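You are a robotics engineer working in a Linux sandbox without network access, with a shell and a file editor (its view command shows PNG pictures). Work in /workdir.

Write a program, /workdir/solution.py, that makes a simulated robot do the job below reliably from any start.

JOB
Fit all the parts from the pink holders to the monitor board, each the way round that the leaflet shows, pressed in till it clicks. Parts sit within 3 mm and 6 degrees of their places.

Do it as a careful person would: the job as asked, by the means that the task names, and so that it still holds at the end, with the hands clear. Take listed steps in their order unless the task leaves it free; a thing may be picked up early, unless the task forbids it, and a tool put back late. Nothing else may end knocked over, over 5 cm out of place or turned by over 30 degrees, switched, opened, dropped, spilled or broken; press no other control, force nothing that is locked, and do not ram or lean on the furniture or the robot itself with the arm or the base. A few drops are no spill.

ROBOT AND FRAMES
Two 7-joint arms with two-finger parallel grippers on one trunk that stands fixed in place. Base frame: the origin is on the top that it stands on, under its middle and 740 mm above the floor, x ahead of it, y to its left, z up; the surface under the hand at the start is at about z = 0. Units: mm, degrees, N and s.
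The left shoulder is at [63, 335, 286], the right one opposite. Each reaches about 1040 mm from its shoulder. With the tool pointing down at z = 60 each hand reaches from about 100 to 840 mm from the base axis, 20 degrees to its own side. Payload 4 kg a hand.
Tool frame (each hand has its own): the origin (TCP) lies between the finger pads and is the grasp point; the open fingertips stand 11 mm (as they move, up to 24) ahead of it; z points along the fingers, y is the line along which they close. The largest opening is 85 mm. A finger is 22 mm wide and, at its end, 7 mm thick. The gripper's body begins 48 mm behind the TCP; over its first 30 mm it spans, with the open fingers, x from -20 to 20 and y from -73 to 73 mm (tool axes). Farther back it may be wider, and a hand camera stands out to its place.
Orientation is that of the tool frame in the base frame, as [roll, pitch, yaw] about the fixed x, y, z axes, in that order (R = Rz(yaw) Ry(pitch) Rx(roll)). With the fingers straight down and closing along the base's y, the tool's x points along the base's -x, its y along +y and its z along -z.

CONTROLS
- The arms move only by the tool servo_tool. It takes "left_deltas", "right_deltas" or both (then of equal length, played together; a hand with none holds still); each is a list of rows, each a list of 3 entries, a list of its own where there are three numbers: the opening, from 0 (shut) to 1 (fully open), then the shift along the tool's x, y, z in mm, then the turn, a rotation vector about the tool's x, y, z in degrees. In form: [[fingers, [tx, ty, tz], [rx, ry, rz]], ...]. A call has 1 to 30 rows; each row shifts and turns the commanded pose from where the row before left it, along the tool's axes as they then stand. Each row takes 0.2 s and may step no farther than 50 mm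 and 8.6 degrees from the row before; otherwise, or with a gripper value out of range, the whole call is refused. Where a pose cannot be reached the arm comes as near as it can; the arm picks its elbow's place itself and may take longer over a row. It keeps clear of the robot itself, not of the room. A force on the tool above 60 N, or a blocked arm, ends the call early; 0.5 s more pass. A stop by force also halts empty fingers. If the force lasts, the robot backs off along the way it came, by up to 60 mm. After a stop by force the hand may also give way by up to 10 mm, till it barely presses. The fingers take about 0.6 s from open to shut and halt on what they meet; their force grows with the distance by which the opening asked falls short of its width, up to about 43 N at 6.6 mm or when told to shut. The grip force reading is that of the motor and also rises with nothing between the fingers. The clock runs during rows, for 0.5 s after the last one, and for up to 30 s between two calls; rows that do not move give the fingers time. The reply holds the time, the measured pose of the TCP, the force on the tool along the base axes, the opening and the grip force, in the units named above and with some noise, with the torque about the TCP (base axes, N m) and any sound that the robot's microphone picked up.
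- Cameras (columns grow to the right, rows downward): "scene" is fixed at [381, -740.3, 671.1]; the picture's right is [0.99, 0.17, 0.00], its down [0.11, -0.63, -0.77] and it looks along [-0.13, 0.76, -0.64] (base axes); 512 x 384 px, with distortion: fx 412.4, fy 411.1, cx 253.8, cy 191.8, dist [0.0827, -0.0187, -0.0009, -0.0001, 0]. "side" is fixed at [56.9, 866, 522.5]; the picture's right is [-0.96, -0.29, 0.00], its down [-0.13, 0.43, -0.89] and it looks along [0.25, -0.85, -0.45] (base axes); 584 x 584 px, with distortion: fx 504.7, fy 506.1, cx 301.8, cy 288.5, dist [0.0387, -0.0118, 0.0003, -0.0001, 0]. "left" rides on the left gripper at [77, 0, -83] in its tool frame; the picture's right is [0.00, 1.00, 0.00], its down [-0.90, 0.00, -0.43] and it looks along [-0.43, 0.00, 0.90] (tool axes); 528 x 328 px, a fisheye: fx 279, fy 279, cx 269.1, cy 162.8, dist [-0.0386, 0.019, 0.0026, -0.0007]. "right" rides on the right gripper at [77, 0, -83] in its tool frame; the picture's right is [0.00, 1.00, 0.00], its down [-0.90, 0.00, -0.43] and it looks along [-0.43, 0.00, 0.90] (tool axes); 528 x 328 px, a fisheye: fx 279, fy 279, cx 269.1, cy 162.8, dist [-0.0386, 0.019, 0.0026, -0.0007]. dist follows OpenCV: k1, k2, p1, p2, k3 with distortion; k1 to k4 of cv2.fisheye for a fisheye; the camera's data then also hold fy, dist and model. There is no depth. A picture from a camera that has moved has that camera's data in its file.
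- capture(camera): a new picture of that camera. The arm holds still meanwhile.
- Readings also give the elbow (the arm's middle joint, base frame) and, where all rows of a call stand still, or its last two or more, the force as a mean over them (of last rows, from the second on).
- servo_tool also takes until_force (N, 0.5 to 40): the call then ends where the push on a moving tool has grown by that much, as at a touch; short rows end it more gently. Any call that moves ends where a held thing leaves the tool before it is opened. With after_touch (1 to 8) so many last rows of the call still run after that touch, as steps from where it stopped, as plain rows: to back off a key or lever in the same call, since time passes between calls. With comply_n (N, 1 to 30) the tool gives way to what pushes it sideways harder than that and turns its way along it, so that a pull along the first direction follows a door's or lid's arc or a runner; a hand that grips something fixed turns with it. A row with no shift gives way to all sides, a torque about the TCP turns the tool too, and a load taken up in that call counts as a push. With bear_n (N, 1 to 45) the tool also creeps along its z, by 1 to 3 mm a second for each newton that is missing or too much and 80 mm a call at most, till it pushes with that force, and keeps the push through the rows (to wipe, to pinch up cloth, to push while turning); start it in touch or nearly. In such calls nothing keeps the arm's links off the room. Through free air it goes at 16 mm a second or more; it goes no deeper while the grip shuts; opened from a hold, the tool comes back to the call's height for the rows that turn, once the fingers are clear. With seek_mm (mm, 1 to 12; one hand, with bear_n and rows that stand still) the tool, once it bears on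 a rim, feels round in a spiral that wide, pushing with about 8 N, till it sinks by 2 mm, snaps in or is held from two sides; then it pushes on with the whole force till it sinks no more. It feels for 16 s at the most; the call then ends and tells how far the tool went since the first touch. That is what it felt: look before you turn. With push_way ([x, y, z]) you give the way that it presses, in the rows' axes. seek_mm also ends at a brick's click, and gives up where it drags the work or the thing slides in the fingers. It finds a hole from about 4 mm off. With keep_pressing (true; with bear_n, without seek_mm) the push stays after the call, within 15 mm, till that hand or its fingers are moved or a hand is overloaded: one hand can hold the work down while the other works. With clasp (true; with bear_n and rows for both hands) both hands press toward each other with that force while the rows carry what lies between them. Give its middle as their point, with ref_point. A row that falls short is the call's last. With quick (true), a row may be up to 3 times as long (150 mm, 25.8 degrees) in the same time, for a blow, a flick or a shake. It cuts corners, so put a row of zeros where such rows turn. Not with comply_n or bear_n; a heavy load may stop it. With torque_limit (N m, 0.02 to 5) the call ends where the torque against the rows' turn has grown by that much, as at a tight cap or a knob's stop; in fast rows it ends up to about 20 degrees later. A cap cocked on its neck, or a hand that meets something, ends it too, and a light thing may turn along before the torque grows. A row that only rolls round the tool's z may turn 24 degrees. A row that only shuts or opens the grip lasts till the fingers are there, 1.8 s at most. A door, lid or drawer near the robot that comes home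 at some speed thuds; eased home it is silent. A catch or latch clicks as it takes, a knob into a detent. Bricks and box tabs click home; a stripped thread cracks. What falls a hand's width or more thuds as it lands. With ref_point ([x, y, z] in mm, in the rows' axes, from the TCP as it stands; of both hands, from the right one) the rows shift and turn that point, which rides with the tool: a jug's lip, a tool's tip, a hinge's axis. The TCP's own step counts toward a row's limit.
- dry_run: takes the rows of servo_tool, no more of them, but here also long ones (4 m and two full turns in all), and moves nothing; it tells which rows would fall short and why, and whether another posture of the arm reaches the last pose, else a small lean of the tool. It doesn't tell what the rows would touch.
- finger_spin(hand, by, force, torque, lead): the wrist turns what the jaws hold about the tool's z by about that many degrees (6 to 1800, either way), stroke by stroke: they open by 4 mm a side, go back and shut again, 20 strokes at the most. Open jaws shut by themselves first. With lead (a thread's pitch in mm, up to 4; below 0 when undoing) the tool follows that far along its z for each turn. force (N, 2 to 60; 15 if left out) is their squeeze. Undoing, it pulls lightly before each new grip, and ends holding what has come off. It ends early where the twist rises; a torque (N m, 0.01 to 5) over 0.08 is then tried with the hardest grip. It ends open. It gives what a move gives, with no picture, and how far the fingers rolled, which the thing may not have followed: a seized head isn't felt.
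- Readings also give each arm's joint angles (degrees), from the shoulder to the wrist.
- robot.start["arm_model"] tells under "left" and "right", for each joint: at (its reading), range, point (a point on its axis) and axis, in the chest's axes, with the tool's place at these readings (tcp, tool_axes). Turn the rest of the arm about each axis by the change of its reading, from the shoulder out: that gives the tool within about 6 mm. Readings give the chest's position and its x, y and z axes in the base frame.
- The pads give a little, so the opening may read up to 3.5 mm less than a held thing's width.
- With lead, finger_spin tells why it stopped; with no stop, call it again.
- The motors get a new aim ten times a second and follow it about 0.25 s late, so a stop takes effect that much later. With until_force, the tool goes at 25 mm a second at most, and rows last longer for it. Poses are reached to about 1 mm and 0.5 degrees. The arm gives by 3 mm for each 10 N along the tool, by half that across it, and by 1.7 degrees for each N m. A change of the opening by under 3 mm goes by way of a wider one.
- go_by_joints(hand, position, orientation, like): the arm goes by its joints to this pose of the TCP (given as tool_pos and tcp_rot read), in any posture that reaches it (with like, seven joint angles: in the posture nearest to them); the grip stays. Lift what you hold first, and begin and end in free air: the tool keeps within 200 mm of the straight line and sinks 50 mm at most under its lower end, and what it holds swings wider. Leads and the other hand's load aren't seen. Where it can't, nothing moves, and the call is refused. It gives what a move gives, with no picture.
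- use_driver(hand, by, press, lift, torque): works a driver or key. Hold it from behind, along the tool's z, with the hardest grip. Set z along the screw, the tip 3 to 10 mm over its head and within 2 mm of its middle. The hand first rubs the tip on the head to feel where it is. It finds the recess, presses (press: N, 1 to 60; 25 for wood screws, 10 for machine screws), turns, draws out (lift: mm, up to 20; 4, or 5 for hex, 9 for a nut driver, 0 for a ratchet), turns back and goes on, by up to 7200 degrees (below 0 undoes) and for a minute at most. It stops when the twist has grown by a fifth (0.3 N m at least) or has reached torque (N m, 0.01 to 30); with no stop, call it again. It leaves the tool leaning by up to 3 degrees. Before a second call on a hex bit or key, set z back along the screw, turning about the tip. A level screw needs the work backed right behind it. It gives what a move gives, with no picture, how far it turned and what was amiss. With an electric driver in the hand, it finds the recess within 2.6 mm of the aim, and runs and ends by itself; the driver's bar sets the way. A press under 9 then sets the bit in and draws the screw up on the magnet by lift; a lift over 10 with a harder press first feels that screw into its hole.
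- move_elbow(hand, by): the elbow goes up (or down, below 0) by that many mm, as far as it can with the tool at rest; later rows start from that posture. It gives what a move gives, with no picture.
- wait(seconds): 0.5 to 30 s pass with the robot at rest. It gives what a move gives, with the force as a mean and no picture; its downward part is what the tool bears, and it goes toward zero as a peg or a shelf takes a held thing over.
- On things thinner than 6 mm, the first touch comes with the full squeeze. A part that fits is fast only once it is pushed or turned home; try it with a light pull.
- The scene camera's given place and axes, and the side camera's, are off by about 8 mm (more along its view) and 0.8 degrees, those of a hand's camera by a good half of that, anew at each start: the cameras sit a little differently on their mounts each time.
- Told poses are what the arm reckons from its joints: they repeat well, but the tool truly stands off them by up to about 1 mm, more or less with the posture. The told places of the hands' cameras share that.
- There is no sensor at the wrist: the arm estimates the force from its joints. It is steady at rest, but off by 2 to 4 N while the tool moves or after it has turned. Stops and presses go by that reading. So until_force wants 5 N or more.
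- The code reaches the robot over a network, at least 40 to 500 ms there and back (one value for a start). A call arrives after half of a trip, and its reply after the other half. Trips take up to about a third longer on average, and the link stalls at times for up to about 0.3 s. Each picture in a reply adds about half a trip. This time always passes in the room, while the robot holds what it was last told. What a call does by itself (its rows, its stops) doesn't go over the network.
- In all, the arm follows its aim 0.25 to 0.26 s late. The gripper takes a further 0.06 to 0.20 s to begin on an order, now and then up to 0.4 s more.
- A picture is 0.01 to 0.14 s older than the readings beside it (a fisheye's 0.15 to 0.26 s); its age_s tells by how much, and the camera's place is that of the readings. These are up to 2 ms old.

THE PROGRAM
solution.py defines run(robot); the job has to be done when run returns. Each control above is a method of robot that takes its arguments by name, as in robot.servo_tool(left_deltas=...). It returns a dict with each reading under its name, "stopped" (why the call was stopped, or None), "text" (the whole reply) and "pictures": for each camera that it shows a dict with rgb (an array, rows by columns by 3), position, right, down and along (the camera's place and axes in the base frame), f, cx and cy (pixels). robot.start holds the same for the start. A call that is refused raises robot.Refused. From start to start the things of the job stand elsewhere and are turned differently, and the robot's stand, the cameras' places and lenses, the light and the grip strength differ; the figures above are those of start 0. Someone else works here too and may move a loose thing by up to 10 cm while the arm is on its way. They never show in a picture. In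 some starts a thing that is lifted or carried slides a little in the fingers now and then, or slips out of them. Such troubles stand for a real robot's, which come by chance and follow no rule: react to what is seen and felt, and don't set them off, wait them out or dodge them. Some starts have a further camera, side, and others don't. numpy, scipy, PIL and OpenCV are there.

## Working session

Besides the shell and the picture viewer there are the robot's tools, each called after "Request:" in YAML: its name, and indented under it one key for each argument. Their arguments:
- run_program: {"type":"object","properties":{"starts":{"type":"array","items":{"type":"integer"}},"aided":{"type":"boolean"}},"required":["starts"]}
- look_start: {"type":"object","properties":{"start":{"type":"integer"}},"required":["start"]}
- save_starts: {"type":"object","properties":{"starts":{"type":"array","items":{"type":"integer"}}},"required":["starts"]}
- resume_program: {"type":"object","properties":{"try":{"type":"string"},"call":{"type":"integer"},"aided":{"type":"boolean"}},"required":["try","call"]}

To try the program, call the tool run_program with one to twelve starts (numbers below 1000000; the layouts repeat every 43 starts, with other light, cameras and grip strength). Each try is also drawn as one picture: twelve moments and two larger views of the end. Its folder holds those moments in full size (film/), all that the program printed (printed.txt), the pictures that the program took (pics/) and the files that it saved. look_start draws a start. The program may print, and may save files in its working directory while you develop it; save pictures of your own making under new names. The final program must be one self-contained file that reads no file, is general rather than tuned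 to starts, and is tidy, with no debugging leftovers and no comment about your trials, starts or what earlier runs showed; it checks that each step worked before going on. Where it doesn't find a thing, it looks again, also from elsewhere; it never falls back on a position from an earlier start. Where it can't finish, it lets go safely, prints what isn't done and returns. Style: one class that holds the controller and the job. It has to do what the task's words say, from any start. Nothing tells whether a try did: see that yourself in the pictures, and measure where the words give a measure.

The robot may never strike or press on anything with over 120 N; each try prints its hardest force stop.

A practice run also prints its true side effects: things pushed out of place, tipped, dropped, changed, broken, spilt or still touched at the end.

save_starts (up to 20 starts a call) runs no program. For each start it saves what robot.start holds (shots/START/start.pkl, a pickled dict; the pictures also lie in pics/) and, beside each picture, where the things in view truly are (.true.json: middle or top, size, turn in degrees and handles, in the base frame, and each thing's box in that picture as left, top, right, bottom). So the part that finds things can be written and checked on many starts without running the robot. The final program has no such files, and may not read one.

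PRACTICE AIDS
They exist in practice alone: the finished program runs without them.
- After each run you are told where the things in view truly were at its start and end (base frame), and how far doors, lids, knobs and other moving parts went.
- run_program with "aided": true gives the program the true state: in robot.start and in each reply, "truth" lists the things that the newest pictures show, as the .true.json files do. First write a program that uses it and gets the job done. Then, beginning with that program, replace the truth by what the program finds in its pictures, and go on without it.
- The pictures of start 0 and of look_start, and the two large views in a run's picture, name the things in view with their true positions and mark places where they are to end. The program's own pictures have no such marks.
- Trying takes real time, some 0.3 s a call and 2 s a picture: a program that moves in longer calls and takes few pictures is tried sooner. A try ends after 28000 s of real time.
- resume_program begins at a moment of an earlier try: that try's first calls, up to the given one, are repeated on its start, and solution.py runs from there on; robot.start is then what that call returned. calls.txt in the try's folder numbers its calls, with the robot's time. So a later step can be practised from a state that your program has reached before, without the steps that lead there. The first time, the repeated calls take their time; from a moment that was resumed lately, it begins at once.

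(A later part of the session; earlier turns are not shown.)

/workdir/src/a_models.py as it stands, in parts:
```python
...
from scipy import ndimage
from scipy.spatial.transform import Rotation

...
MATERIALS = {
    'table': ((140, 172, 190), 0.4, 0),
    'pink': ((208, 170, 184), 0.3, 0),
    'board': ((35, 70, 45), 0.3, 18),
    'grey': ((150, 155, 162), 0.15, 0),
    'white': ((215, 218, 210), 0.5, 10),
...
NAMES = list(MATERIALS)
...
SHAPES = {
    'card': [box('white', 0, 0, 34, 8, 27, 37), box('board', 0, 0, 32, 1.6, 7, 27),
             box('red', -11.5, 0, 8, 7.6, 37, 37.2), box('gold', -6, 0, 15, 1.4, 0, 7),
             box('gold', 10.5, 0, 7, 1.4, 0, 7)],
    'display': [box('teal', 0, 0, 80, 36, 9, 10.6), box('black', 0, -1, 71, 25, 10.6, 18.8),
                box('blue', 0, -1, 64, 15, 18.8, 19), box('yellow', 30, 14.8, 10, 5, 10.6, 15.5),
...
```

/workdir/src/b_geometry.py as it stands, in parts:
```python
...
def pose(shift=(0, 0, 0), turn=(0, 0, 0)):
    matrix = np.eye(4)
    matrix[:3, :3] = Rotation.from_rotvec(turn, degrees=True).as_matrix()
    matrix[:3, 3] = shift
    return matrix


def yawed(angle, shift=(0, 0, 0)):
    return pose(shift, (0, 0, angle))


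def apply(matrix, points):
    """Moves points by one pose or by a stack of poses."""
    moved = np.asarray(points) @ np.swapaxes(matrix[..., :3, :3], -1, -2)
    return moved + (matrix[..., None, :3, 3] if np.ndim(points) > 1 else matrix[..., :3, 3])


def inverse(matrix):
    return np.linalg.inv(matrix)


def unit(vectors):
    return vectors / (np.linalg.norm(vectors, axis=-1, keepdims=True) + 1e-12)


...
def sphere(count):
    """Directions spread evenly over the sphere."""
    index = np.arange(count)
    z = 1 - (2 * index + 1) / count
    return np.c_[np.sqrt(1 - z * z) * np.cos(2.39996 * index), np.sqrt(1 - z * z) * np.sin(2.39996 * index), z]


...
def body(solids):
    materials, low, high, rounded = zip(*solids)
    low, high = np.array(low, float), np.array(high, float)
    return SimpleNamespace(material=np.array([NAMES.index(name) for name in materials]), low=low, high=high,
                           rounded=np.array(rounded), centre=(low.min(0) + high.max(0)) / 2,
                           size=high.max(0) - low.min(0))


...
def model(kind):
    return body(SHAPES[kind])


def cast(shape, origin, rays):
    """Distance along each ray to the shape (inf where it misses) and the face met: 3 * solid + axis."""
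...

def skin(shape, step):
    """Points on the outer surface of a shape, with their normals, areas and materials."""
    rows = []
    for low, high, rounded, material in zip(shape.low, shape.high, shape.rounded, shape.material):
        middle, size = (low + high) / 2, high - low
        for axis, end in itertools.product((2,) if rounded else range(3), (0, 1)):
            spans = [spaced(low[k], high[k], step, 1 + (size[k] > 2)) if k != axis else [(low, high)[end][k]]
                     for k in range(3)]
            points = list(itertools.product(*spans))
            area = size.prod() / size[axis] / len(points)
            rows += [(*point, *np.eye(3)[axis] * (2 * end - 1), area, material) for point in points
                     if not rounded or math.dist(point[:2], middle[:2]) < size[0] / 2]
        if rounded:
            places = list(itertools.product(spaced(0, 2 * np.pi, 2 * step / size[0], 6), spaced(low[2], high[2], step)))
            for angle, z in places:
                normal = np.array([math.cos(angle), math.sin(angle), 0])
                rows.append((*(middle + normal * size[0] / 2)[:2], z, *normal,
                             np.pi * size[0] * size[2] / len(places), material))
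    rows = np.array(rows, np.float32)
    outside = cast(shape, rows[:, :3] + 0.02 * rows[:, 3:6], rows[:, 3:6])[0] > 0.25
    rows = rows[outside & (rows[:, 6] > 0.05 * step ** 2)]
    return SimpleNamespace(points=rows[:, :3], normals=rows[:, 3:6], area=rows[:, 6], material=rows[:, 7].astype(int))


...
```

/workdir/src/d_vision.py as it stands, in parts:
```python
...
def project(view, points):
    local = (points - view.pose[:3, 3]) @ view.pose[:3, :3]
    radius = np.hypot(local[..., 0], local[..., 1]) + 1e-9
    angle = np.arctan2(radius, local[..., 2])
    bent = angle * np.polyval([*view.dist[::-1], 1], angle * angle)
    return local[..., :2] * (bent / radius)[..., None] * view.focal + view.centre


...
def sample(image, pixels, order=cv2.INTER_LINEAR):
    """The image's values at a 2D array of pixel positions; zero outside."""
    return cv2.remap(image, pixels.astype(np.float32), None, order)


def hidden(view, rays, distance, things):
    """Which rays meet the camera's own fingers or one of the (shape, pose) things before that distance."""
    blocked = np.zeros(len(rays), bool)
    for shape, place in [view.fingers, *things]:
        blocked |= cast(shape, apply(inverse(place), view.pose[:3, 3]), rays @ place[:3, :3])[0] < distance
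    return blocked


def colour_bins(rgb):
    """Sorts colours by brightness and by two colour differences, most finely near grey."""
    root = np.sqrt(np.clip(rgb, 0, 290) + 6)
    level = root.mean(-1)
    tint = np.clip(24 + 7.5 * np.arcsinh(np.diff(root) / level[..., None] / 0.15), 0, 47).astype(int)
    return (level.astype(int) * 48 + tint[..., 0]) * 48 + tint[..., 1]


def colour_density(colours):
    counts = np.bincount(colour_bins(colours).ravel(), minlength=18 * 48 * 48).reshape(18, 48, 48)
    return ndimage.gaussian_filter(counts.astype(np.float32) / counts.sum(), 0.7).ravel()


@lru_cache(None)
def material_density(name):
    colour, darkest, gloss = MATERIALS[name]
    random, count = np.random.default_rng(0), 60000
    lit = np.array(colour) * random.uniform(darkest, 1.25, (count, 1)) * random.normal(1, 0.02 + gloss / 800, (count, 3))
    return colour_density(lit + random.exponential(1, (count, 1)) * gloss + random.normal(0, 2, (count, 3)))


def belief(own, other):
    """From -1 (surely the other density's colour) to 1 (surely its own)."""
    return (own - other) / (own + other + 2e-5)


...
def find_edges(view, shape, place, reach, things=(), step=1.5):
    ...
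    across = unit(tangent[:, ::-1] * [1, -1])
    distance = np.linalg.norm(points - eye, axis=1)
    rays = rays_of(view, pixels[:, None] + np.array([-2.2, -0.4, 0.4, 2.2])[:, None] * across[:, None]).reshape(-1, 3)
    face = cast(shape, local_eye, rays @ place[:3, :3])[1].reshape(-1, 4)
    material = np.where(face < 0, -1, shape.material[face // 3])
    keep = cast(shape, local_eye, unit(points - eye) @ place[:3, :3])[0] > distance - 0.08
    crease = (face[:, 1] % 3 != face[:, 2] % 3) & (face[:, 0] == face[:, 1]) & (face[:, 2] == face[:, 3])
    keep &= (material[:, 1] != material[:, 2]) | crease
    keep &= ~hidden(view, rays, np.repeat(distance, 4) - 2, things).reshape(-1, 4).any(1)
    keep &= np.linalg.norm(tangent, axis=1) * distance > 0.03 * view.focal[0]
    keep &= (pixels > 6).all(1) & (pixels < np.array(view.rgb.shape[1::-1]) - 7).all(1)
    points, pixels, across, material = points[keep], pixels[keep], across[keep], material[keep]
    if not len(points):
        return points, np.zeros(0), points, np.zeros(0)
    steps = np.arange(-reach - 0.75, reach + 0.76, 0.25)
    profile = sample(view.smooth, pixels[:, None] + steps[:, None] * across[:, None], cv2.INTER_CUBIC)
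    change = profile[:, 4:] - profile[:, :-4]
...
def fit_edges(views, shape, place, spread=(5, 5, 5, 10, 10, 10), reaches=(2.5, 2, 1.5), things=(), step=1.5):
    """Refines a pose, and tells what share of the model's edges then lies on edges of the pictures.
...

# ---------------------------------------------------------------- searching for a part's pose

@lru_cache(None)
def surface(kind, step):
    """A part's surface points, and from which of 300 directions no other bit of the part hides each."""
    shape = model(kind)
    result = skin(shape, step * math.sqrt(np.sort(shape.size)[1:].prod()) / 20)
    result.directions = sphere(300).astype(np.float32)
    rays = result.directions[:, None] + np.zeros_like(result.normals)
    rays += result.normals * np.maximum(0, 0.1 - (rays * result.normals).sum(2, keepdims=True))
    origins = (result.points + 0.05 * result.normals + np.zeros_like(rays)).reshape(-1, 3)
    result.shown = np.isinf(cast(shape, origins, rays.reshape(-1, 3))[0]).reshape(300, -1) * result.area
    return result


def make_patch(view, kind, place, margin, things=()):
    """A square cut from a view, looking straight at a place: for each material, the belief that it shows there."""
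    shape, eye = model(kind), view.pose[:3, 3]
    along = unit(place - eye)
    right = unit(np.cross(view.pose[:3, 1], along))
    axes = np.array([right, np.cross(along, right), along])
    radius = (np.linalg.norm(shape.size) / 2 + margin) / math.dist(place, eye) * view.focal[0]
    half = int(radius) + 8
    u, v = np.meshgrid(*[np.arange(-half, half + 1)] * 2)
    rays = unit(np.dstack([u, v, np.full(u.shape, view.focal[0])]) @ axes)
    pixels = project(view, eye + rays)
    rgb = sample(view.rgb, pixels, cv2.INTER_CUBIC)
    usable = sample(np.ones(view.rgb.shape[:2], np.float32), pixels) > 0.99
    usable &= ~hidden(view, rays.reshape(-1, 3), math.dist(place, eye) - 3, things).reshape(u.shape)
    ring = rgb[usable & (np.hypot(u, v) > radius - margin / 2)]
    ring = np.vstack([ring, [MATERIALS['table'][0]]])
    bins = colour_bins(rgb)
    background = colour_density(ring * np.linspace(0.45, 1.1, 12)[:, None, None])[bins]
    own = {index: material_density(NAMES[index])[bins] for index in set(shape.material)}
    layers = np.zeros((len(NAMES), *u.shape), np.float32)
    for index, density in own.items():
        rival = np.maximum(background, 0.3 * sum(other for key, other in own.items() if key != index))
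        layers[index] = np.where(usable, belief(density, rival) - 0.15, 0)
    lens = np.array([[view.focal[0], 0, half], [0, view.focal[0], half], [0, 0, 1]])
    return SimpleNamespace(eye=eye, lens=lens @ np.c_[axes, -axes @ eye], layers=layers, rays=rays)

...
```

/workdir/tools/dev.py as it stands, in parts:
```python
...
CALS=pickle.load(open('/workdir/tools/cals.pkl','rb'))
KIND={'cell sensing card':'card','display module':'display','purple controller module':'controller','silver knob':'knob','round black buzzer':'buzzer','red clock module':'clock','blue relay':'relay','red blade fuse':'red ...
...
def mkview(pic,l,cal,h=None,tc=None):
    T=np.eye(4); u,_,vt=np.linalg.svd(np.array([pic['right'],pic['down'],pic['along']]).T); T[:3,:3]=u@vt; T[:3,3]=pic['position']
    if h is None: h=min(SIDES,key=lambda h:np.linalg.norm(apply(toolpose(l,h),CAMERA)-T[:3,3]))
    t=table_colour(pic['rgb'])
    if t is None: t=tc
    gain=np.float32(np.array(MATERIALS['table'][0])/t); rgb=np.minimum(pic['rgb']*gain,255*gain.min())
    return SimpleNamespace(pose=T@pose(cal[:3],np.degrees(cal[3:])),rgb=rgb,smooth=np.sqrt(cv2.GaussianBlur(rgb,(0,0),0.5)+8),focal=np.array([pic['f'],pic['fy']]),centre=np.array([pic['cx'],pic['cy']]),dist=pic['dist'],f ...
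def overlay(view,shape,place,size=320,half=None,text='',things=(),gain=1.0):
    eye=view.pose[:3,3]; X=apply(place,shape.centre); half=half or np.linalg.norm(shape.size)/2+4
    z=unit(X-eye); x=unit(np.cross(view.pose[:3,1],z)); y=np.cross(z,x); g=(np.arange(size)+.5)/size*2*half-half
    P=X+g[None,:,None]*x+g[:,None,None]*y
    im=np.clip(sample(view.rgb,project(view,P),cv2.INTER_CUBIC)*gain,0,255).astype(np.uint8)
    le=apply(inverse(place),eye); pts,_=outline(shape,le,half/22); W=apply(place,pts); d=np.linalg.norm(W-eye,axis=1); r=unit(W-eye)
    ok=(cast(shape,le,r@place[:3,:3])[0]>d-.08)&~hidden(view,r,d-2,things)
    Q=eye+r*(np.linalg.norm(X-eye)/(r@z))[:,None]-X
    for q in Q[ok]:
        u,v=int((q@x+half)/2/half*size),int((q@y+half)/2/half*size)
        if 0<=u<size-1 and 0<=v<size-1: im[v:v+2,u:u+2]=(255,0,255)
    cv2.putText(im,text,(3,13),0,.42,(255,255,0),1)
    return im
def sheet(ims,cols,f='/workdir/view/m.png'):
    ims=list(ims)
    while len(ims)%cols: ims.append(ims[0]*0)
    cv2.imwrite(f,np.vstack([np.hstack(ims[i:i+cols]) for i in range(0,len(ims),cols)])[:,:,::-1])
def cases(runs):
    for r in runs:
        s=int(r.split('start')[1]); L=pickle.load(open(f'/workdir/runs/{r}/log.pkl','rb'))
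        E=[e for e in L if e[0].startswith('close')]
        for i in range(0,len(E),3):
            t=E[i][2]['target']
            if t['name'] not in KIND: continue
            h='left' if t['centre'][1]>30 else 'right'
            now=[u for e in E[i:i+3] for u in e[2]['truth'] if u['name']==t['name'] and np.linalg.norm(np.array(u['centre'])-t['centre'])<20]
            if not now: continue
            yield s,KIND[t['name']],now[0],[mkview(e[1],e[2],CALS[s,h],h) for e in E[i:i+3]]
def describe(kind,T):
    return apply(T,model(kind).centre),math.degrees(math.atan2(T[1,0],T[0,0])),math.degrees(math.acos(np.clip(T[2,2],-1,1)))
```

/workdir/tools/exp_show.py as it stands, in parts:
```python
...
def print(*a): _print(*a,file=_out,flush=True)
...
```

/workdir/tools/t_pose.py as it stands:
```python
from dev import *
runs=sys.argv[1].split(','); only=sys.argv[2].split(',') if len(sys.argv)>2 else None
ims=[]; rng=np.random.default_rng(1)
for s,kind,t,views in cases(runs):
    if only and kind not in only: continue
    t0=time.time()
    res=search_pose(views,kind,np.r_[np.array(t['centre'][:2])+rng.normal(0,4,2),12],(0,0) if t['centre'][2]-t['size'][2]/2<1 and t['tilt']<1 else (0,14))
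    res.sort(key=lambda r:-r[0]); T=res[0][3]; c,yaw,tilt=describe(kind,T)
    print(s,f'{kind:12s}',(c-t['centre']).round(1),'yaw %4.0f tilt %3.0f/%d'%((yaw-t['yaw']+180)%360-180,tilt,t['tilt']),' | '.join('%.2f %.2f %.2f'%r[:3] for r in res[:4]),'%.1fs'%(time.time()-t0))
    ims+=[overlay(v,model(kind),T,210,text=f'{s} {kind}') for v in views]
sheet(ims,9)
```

View /workdir/view/m.png

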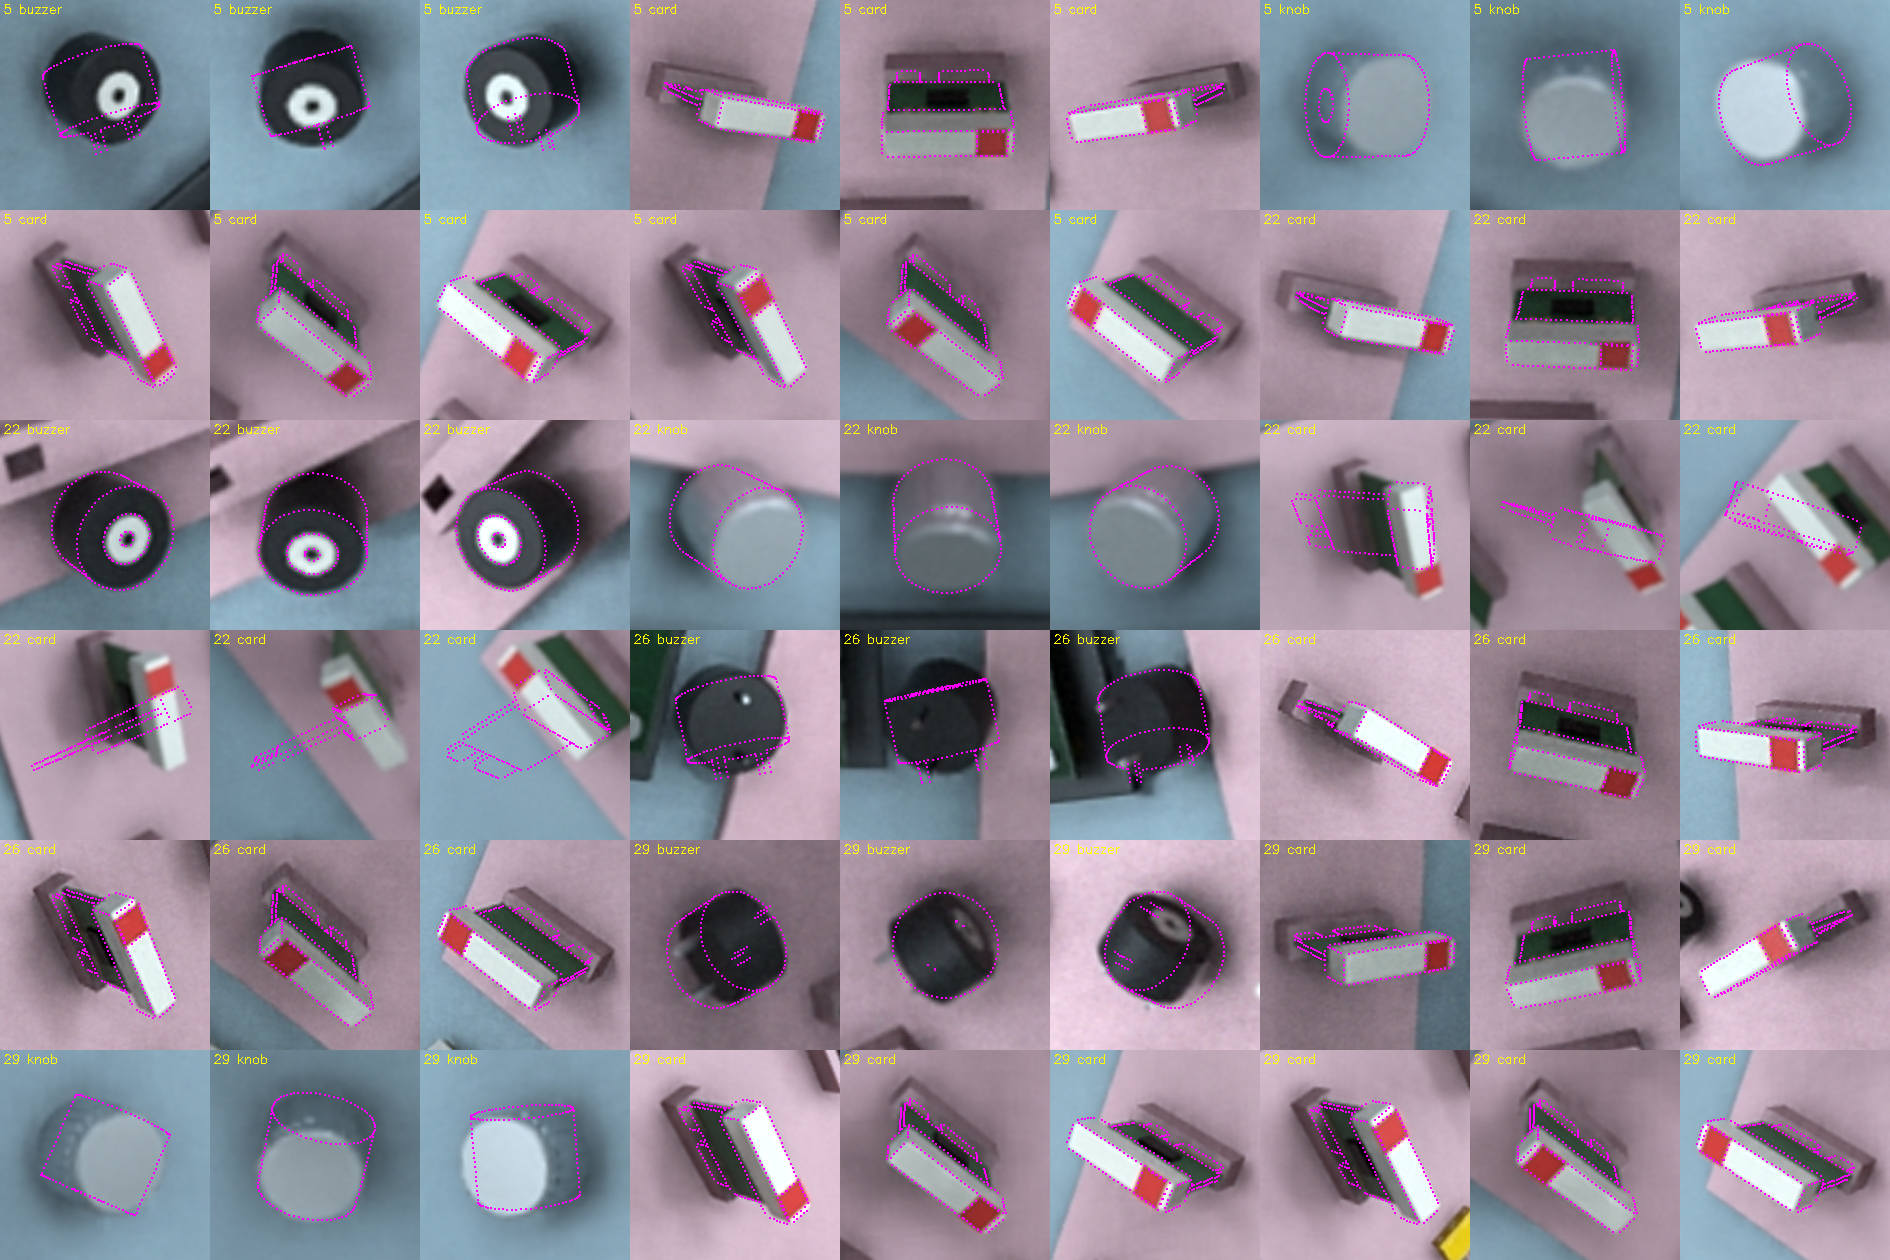

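```bash
cd /workdir; python3 - <<'E'
import re
s=open('src/d_vision.py').read()
head=s[:s.index("# ---------------------------------------------------------------- searching for a part's pose")]
head=head.replace('''def hidden(view, rays, distance, things):
    """Which rays meet the camera's own fingers or one of the (shape, pose) things before that distance."""
    blocked = np.zeros(len(rays), bool)
    for shape, place in [view.fingers, *things]:
        blocked |= cast(shape, apply(inverse(place), view.pose[:3, 3]), rays @ place[:3, :3])[0] < distance
    return blocked
''','''def first_met(view, rays, things):
    """How far each ray goes till it meets the camera's own fingers or a (shape, pose) thing, and what material."""
    nearest, material = np.full(len(rays), np.inf), np.zeros(len(rays), int)
    for shape, place in [view.fingers, *things]:
        eye, local = apply(inverse(place), view.pose[:3, 3]), rays @ place[:3, :3]
        passing = np.linalg.norm(np.cross(local, shape.centre - eye), axis=1)
        chosen = np.flatnonzero(passing < np.linalg.norm(shape.size) / 2)
        if len(chosen):
            distance, face = cast(shape, eye, local[chosen])
            nearer = distance < nearest[chosen]
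            nearest[chosen[nearer]], material[chosen[nearer]] = distance[nearer], shape.material[face[nearer] // 3]
    return nearest, material
''')
head=head.replace("keep &= ~hidden(view, rays, np.repeat(distance, 4) - 2, things).reshape(-1, 4).any(1)","keep &= first_met(view, rays, things)[0].reshape(-1, 4).min(1) > distance - 2")
head=head.replace('''def colour_density(colours):
    counts = np.bincount(colour_bins(colours).ravel(), minlength=18 * 48 * 48).reshape(18, 48, 48)
    return ndimage.gaussian_filter(counts.astype(np.float32) / counts.sum(), 0.7).ravel()


@lru_cache(None)
def material_density(name):
    colour, darkest, gloss = MATERIALS[name]
    random, count = np.random.default_rng(0), 60000
    lit = np.array(colour) * random.uniform(darkest, 1.25, (count, 1)) * random.normal(1, 0.02 + gloss / 800, (count, 3))
    return colour_density(lit + random.exponential(1, (count, 1)) * gloss + random.normal(0, 2, (count, 3)))
''','''@lru_cache(None)
def densities():
    """For each material, how likely each colour bin is under the room's light and shade."""
    random, count, rows = np.random.default_rng(0), 60000, []
    for colour, darkest, gloss in MATERIALS.values():
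        lit = colour * random.uniform(darkest, 1.25, (count, 1)) * random.normal(1, 0.02 + gloss / 800, (count, 3))
        bins = colour_bins(lit + random.exponential(1, (count, 1)) * gloss + random.normal(0, 2, (count, 3)))
        counts = np.bincount(bins, minlength=18 * 48 * 48).reshape(18, 48, 48)
        rows.append(ndimage.gaussian_filter(counts / count, 0.7).ravel())
    return np.array(rows, np.float32)
''')
tail='''# ---------------------------------------------------------------- searching for a part's pose

@lru_cache(None)
def surface(kind, step):
    """A part's surface points, and from which of 300 directions no other bit of the part hides each."""
    shape = model(kind)
    result = skin(shape, step * math.sqrt(shape.area) / 20)
    result.directions = sphere(300).astype(np.float32)
    rays = result.directions[:, None] + np.zeros_like(result.normals)
    rays += result.normals * np.maximum(0, 0.1 - (rays * result.normals).sum(2, keepdims=True))
    origins = (result.points + 0.05 * result.normals + np.zeros_like(rays)).reshape(-1, 3)
    result.shown = np.isinf(cast(shape, origins, rays.reshape(-1, 3))[0]).reshape(300, -1) * result.area
    return result


def beliefs(view, points, materials, things):
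    """For a grid of points, the belief that each material shows there and not what is known to lie behind.

    Also tells which of the points the view can see.
    """
    offsets, pixels = points - view.pose[:3, 3], project(view, points)
    nearest, behind = (found.reshape(points.shape[:2]) for found in first_met(view, unit(offsets).reshape(-1, 3), things))
    seen = sample(np.ones(view.rgb.shape[:2], np.float32), pixels) > 0.99
    seen &= ndimage.minimum_filter(nearest, 3) > np.linalg.norm(offsets, axis=2) - 3
    bins, density = colour_bins(sample(view.rgb, pixels, cv2.INTER_CUBIC)), densities()
    background = density[[NAMES.index('table'), NAMES.index('pink')]].max(0)[bins]
    for shift in ((0, 0), (0, 2), (0, -2), (2, 0), (-2, 0)):
        background = np.maximum(background, density[np.roll(behind, shift, (0, 1)), bins])
    layers = np.zeros((len(NAMES), *bins.shape), np.float32)
    for index in materials:
        others = density[[other for other in materials if other != index]].sum(0)
        layers[index] = seen * belief(density[index][bins], np.maximum(background, 0.3 * others[bins]))
    return layers, seen


def make_patch(view, kind, place, things):
    """The beliefs in a part's materials over a square cut from a view, looking straight at a place."""
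    shape, eye = model(kind), view.pose[:3, 3]
    along, scale = unit(place - eye), math.dist(place, eye) / view.focal[0]
    right = unit(np.cross(view.pose[:3, 1], along))
    axes = np.array([right, np.cross(along, right), along])
    half = int((np.linalg.norm(shape.size) / 2 + 16) / scale)
    grid = np.dstack(np.meshgrid(*[np.arange(-half, half + 1)] * 2))
    layers, seen = beliefs(view, place + scale * grid @ axes[:2], set(shape.material), things)
    lens = np.array([[view.focal[0], 0, half], [0, view.focal[0], half], [0, 0, 1]])
    return SimpleNamespace(eye=eye, lens=lens @ np.c_[axes, -axes @ eye], layers=layers - np.float32(0.15) * seen)


def colour_scores(patches, kind, places, step):
    """For each pose, over how much of the part its colours agree with the patches, less where they don't."""
    shape, points = model(kind), surface(kind, step)
    corners = np.c_[points.points, np.ones(len(points.points))].T.astype(np.float32)
    shiny = points.material == NAMES.index('silver')
    score = np.zeros(len(places))
    for patch in patches:
        size = patch.layers.shape[1]
        toward = unit(np.einsum('ni,nij->nj', patch.eye - apply(places, shape.centre), places[:, :3, :3]))
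        toward = toward.astype(np.float32)
        weight = np.maximum(0, toward @ points.normals.T) * points.shown[(toward @ points.directions.T).argmax(1)]
        weight[:, shiny] *= np.clip(2 * places[:, 2, :3] @ points.normals[shiny].T, 0.1, 1)
        u, v, depth = np.swapaxes((patch.lens @ places).astype(np.float32), 0, 1) @ corners
        v = np.clip(v / depth, 0, size - 1) + (points.material * size).astype(np.float32)
        score += (weight * cv2.remap(patch.layers.reshape(-1, size), u / depth, v, cv2.INTER_LINEAR)).sum(1)
    return score / len(patches) / shape.area


def climb(score, places, pivot, spread, rounds, count=30):
    """Improves each pose by random trials that narrow round the best of them."""
    random = np.random.default_rng(0)
    for width in np.geomspace(1, 0.2, rounds):
        twists = random.normal(size=(len(places) * count, 6)) * spread * width
        twists[::count] = 0
        trials = np.repeat(places, count, 0)
        centres = apply(trials, pivot)
        trials[:, :3, :3] = Rotation.from_rotvec(twists[:, 3:], degrees=True).as_matrix() @ trials[:, :3, :3]
        trials[:, :3, 3] = centres + twists[:, :3] - trials[:, :3, :3] @ pivot
        scores = score(trials).reshape(-1, count)
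        places = trials[np.arange(len(places)) * count + scores.argmax(1)]
    return places, scores.max(1)


def distinct(kind, places, scores, count):
    """The best few poses that look clearly different."""
    places, chosen = places[np.argsort(-scores)], []
    while len(places) and len(chosen) < count:
        chosen.append(places[0])
        agreeing = (places[:, :3, :3] * places[0, :3, :3]).sum(1)
        along = 1 if kind in ROUND else np.abs(agreeing[:, 0]) if kind in EITHER_WAY else agreeing[:, 0]
        places = places[np.minimum(agreeing[:, 2], along) < 0.92]
    return np.array(chosen)


def turns_with(ups):
    """Orientations that point each of these directions of a part up, at every 15 degrees about the vertical."""
    angles = [(spin, -math.acos(z), -math.atan2(y, x)) for x, y, z in ups for spin in np.arange(24) * np.pi / 12]
    turns = np.tile(np.eye(4), (len(angles), 1, 1))
    turns[:, :3, :3] = Rotation.from_euler('ZYZ', angles).as_matrix()
    return turns


@lru_cache(None)
def hull(kind):
    points = shell(SHAPES[kind], 6)
    return points[ConvexHull(points).vertices]


@lru_cache(None)
def resting_turns(kind):
    """The orientations in which a part can rest on a flat surface."""
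    planes = np.unique(ConvexHull(hull(kind)).equations.round(3) + 0, axis=0)
    bulk = np.average(hull(kind), 0, np.ones(len(hull(kind))))
    feet = bulk - (planes[:, :3] @ bulk + planes[:, 3])[:, None] * planes[:, :3]
    return turns_with(unit(-planes[(feet @ planes[:, :3].T + planes[:, 3]).max(1) < 0.3, :3]))


def lowest(kind, places):
    return (places[..., 2, :3] @ hull(kind).T).min(-1) + places[..., 2, 3]


def search_pose(views, kind, near, floors, things, leaning):
    """The pose of a part that lies near a place, whichever way up, and a quality of about 0 to 1.

    It rests at one of the heights given as floors or, where leaning is allowed, anyhow between them.
    """
    shape = model(kind)
    patches = [make_patch(view, kind, near, things) for view in views]

    def scorer(step, slack):
        def score(trials):
            low = lowest(kind, trials)
            astray = np.maximum(0, np.maximum(min(floors) - low, low - max(floors)) - slack)
            return colour_scores(patches, kind, trials, step) - 0.03 * astray
        return score

    coarse, fine = scorer(3.2, 4), scorer(1.2, 1)
    places = resting_turns(kind).copy()
    places[:, :2, 3] = near[:2] - places[:, :2, :3] @ shape.centre
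    places[:, 2, 3] = -lowest(kind, places)
    shifts = np.array([pose(shift) for shift in itertools.product(*[np.linspace(-9, 9, 5)] * 2, floors)])
    scores = np.array([coarse(shift @ places) for shift in shifts])
    places = distinct(kind, shifts[scores.argmax(0)] @ places, scores.max(0), 30)
    places, scores = climb(coarse, places, shape.centre, (2, 2, 0, 0, 0, 7), 4)
    places, scores = climb(fine, distinct(kind, places, scores, 10), shape.centre, (1, 1, 0, 0, 0, 4), 4)
    finalists = [(place, (5, 5, 0.01, 0.01, 0.01, 10), 0.06) for place in distinct(kind, places, scores, 5)]
    if leaning:
        centre, places = apply(places[scores.argmax()], shape.centre), turns_with(sphere(110))
        places[:, :3, 3] = centre - places[:, :3, :3] @ shape.centre
        places = np.vstack([distinct(kind, places, coarse(places), 30), [place for place, _, _ in finalists]])
        places, scores = climb(coarse, places, shape.centre, (2, 2, 2, 7, 7, 7), 6)
        places, scores = climb(fine, distinct(kind, places, scores, 6), shape.centre, (0.8, 0.8, 0.8, 4, 4, 4), 8)
        places = [*distinct(kind, places, scores, 4), finalists[0][0]]
        finalists += [(place, (5, 5, 5, 15, 15, 15), 0) for place in places]
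    results = []
    for place, spread, bonus in finalists:
        place, share = fit_edges(views, shape, place, spread, things=things)
        results.append((fine(place[None])[0] + share + bonus, share, bonus, place))
    return results
'''
open('src/d_vision.py','w').write(head+tail)
s=open('src/b_geometry.py').read()
s=s.replace('''    return SimpleNamespace(material=np.array([NAMES.index(name) for name in materials]), low=low, high=high,
                           rounded=np.array(rounded), centre=(low.min(0) + high.max(0)) / 2,
                           size=high.max(0) - low.min(0))
''','''    size = high.max(0) - low.min(0)
    return SimpleNamespace(solids=solids, material=np.array([NAMES.index(name) for name in materials]), low=low,
                           high=high, rounded=rounded, centre=low.min(0) + size / 2, size=size,
                           area=np.sort(size)[1:].prod())
''')
s=s.replace('''def skin(shape, step):''','''def shell(solids, step):
    """Points all over the faces and edges of some solids."""
    found = []
    for _, low, high, rounded in solids:
        size = np.subtract(high, low)
        grid = np.array(list(itertools.product(*[np.linspace(-1, 1, math.ceil(side / step) + 1) for side in size])))
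        grid = grid[np.abs(grid).max(1) == 1]
        if rounded:
            grid[:, :2] = unit(grid[:, :2]) * np.abs(grid[:, :2]).max(1, keepdims=True)
        found.append(low + (grid + 1) * size / 2)
    return np.vstack(found)


def skin(shape, step):''')
open('src/b_geometry.py','w').write(s)
s=open('src/a_models.py').read()
s=s.replace("from scipy.spatial.transform","from scipy.spatial import ConvexHull\nfrom scipy.spatial.transform")
s+='''ROUND = 'knob', 'buzzer'
EITHER_WAY = 'buzzer', 'red fuse', 'yellow fuse', 'orange plug', 'green plug'
'''
open('src/a_models.py','w').write(s)
s=open('tools/dev.py').read()
s=s.replace("&~hidden(view,r,d-2,things)","&(first_met(view,r,things)[0]>d-2)")
s=s.replace("            yield s,KIND[t['name']],now[0],[mkview(e[1],e[2],CALS[s,h],h) for e in E[i:i+3]]","            yield s,KIND[t['name']],now[0],[mkview(e[1],e[2],CALS[s,h],h) for e in E[i:i+3]],fixtures(L[-1][2])")
s+='''
def fixtures(T):
    out={}
    B=[t for t in T if t['name']=='monitor main board'][0]
    for t in T:
        k={'monitor main board':'board','pink parts holder':'wide holder' if t['centre'][1]>B['centre'][1] else 'short holder'}.get(t['name'])
        if k and k not in out: out[k]=yawed(t['yaw'],np.array(t['centre'])*[1,1,0])
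    return [(model(k),p) for k,p in out.items()]
def floors_at(things,c,r):
    g=np.dstack(np.meshgrid(*[np.arange(-r,r+1,2.)]*2)).reshape(-1,2); g=g[np.hypot(*g.T)<=r]+c[:2]
    H=np.zeros(len(g))
    for sh,p in things:
        H=np.maximum(H,100-cast(sh,apply(inverse(p),np.c_[g,np.full(len(g),100)]),np.tile(-p[2,:3],(len(g),1)))[0])
    return sorted(set(H.round(1)))
'''
open('tools/dev.py','w').write(s)
open('tools/t_pose.py','w').write('''from dev import *
runs=sys.argv[1].split(','); only=sys.argv[2].split(',') if len(sys.argv)>2 else None
ims=[]; rng=np.random.default_rng(1); keep=[]
for s,kind,t,views,things in cases(runs):
    if only and kind not in only: continue
    t0=time.time(); near=np.r_[np.array(t['centre'][:2])+rng.normal(0,3,2),t['centre'][2]]
    floors=floors_at(things,near,np.linalg.norm(model(kind).size)/2+3)
    if kind=='card': floors=[7]
    res=search_pose(views,kind,near,floors,things,len(floors)>1)
    res.sort(key=lambda r:-r[0]); T=res[0][3]; c,yaw,tilt=describe(kind,T); keep.append((s,kind,t,T))
    print(s,f'{kind:12s}',(c-t['centre']).round(1),'yaw %4.0f tilt %3.0f/%d'%((yaw-t['yaw']+180)%360-180,tilt,t['tilt']),' | '.join('%.2f %.2f %s%.0f'%(r[0],r[1],'R' if r[2] else 'f',describe(kind,r[3])[2]) for r in res[:4]),'%.1fs'%(time.time()-t0))
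    ims+=[overlay(v,model(kind),T,210,text=f'{s} {kind}',things=things) for v in views]
sheet(ims[:81],9)
if not only: pickle.dump(keep,open('fits.pkl','wb'))
''')
E
cd tools; python3 -c "
from dev import *
for k in list(SHAPES)[:11]: print(k,len(hull(k)),len(resting_turns(k))//24,np.degrees(np.arccos(resting_turns(k)[::24,2,2])).round())
"; time python3 t_pose.py 014_start5,014_start22,014_start26,014_start29
```

```text
card 20 9 [ 90.  87.  83.   0. 180.  83. 180.  87.  90.]
display 22 7 [ 30.   0. 180. 178.  30.  98.  90.]
controller 19 11 [ 90.  94.  90.  38. 167.   0.  38. 102.  90. 174.  90.]
knob 40 42 [ 90.  90.  90.  90.  90.  90.  90.  90.   1.   1.   1.   1.   1.   1.   1.   1.   1.   1.   1.   1.   0. 180.   1.   1.   1.   1.   1.   1.   1.   1.   1.   1.   1.
   1.  90.  90.  90.  90.  90.  90.  90.  90.]
buzzer 40 58 [ 90.  90.  60.  62.  62.  90.  90.  55.  55.  90.  90.  48.  48.  90.  90.  39.  39. 179. 179. 179. 179. 179. 179. 179. 179. 179.  33. 179.   0. 180. 179.  33. 179.
 179. 179. 179. 179. 179. 179. 179. 179.  39.  39.  90.  90.  48.  48.  90.  90.  55.  55.  90.  90.  62.  62.  60.  90.  90.]
clock 30 7 [ 61.  29.   0. 180.  29. 108.  63.]
relay 18 7 [ 90.  90.   0. 180.  90. 180.  90.]
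red fuse 16 8 [ 90.  73.  87.   0. 180.  87.  73.  90.]
yellow fuse 16 8 [ 90.  73.  87.   0. 180.  87.  73.  90.]
orange plug 24 18 [ 90. 176.  90.  90.  90.  91.  88. 178.   0. 180. 178.  88.  90.  91.  90.  90. 176.  90.]
green plug 24 12 [ 90.  90.  91.  88. 178.   0. 180. 178.  88.  90.  91.  90.]
5 buzzer       [ 1.  -2.9 -0.5] yaw  174 tilt   0/0 0.83 0.59 R0 | 0.41 0.28 R33 | 0.39 0.27 R33 | 0.39 0.26 R90 1.4s
5 card         [ 1.2 -2.2 -0.4] yaw    0 tilt   0/0 0.77 0.55 R0 | 0.51 0.42 R0 | 0.14 0.21 R87 | 0.14 0.20 R87 0.7s
5 red fuse     [ 1.7 -1.9  0.1] yaw  180 tilt  87/88 1.08 0.58 R87 | 0.71 0.38 R87 | 0.53 0.23 R180 | 0.49 0.25 R87 0.4s
5 controller   [ 1.  -1.8 -0.8] yaw    1 tilt  39/38 0.95 0.63 f39 | 0.81 0.56 f39 | 0.77 0.49 R38 | 0.74 0.47 f39 1.6s
5 display      [ 2.3 -1.9 -1.6] yaw   -0 tilt  46/46 0.69 0.52 f46 | 0.65 0.52 f43 | 0.65 0.57 f45 | 0.45 0.37 R30 1.7s
5 relay        [-0.8  0.5 -0.5] yaw   -0 tilt   0/0 0.98 0.46 R0 | 0.74 0.36 R0 | 0.64 0.30 R180 | 0.61 0.28 R180 0.7s
5 knob         [-0.2 -0.5 -0.4] yaw -155 tilt   1/0 0.34 0.34 R1 | 0.19 0.22 R90 | 0.18 0.24 R90 | 0.15 0.21 R90 0.9s
5 card         [-0.2 -0.4 -0.4] yaw   -0 tilt   0/0 0.76 0.51 R0 | 0.53 0.42 R0 | 0.08 0.13 R0 | 0.04 0.16 R90 0.3s
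5 card         [-0.  -0.1 -0.4] yaw   -0 tilt   0/0 0.75 0.47 R0 | 0.54 0.40 R0 | 0.10 0.14 R0 | 0.05 0.12 R0 0.4s
22 clock        [ 0.7 -0.1  0.6] yaw    0 tilt  29/29 0.85 0.50 R29 | 0.42 0.28 R0 | 0.17 0.20 R29 | 0.14 0.19 R180 1.1s
22 relay        [ 0.8 -0.3 -0.5] yaw    0 tilt   0/0 1.05 0.53 R0 | 0.80 0.43 R0 | 0.65 0.34 R180 | 0.65 0.31 R180 0.3s
22 card         [ 1.6 -1.2 -0.4] yaw    0 tilt   0/0 0.78 0.54 R0 | 0.51 0.43 R0 | 0.12 0.20 R87 | 0.12 0.18 R87 0.5s
22 display      [ 0.7 -0.4 -0.5] yaw   -0 tilt   0/0 0.68 0.42 R0 | 0.61 0.44 R0 | 0.43 0.36 R30 | 0.42 0.31 R30 0.7s
22 orange plug  [ 0.3 -0.7 -0.6] yaw  179 tilt   0/0 0.99 0.56 R0 | 0.79 0.42 R0 | 0.73 0.43 R0 | 0.54 0.28 R178 1.1s
22 buzzer       [ 0.3  0.6 -1.3] yaw   56 tilt   5/0 0.98 0.59 f5 | 0.98 0.59 f4 | 0.95 0.53 R0 | 0.64 0.40 f165 1.3s
22 green plug   [ 0.5 -0.1  0.3] yaw    0 tilt  91/90 1.16 0.54 R91 | 1.12 0.58 f93 | 1.11 0.57 f94 | 0.77 0.22 R91 2.0s
22 knob         [ 0.6 -1.1 -0.3] yaw  100 tilt   5/20 0.42 0.36 f5 | 0.40 0.20 R0 | 0.38 0.24 f96 | 0.38 0.19 R90 1.0s
22 card         [ 0.6 -0.7 -0.4] yaw    1 tilt   0/0 0.75 0.48 R0 | 0.52 0.38 R0 | 0.16 0.17 R0 | 0.07 0.10 R0 0.6s
22 card         [ 0.6  0.1 -0.4] yaw   -0 tilt   0/0 0.79 0.50 R0 | 0.59 0.42 R0 | 0.09 0.19 R87 | 0.07 0.17 R87 0.3s
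22 yellow fuse  [ 1.1 -0.7  0.1] yaw  180 tilt  87/88 1.01 0.54 R87 | 0.72 0.40 R87 | 0.65 0.34 R87 | 0.58 0.30 R87 0.4s
26 display      [ 0.2 -1.  -0.5] yaw    0 tilt   0/0 0.89 0.57 R0 | 0.62 0.42 R0 | 0.42 0.33 R30 | 0.40 0.30 R30 0.7s
26 relay        [ 0.6  1.1 -0.5] yaw   -0 tilt   0/0 1.17 0.62 R0 | 0.84 0.45 R0 | 0.58 0.31 R180 | 0.54 0.24 R0 0.4s
26 buzzer       [-0.1  0.9 -0.1] yaw  -67 tilt 160/165 0.87 0.48 f160 | 0.83 0.45 f170 | 0.77 0.36 R179 | 0.70 0.29 R90 1.7s
26 relay        [ 0.8  0.  -0.5] yaw    0 tilt   0/0 1.14 0.61 R0 | 0.68 0.35 R0 | 0.66 0.39 R180 | 0.58 0.33 R180 0.3s
26 card         [ 0.6 -0.  -0.4] yaw   -0 tilt   0/0 0.76 0.53 R0 | 0.50 0.43 R0 | 0.16 0.23 R87 | 0.15 0.18 R0 0.5s
26 card         [ 0.5  0.8 -0.4] yaw   -0 tilt   0/0 0.70 0.43 R0 | 0.53 0.41 R0 | 0.11 0.18 R0 | 0.03 0.16 R87 0.3s
26 orange plug  [ 0.4  0.5 -0.6] yaw    0 tilt   0/0 1.04 0.63 R0 | 0.72 0.45 R0 | 0.56 0.33 R178 | 0.56 0.37 R176 0.4s
29 buzzer       [0.9 0.  0.2] yaw    2 tilt  90/90 0.89 0.46 R90 | 0.70 0.32 R90 | 0.64 0.29 R90 | 0.62 0.27 R90 0.5s
29 card         [ 0.6 -1.  -0.4] yaw   -1 tilt   0/0 0.76 0.51 R0 | 0.53 0.42 R0 | 0.16 0.24 R87 | 0.10 0.19 R87 0.4s
29 display      [ 0.7 -1.3 -0.5] yaw   -1 tilt   0/0 0.86 0.54 R0 | 0.69 0.48 R0 | 0.44 0.34 R30 | 0.39 0.24 R30 0.6s
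29 relay        [ 1.3 -1.  -0.2] yaw   -1 tilt  90/90 1.26 0.58 R90 | 1.14 0.49 R90 | 1.02 0.44 R90 | 1.01 0.43 R90 0.3s
29 knob         [-0.4 -0.5 -0.5] yaw  175 tilt   0/0 0.45 0.40 R0 | 0.23 0.24 R90 | 0.22 0.25 R90 | 0.20 0.23 R90 0.6s
29 clock        [-1.4 -0.2  0.6] yaw    0 tilt  29/29 0.94 0.55 R29 | 0.48 0.32 R0 | 0.21 0.21 R180 | 0.17 0.18 R180 0.5s
29 card         [ 0.5 -0.9 -0.4] yaw    0 tilt   0/0 0.67 0.44 R0 | 0.44 0.36 R0 | 0.12 0.15 R0 | 0.08 0.12 R0 0.7s
29 green plug   [-0.4 -0.1  0.3] yaw    1 tilt  90/90 1.21 0.65 R90 | 1.18 0.67 f90 | 1.18 0.67 f90 | 0.79 0.34 f118 1.0s
29 yellow fuse  [-0.5  0.5  0.1] yaw  180 tilt  87/88 1.19 0.61 R87 | 0.70 0.32 R87 | 0.61 0.28 R87 | 0.60 0.28 R87 0.2s
29 card         [ 0.1  0.  -0.4] yaw   -0 tilt   0/0 0.67 0.42 R0 | 0.48 0.36 R0 | 0.08 0.14 R0 | 0.07 0.12 R0 0.3s
real	0m29.225s
user	0m37.202s
sys	0m0.579s
```

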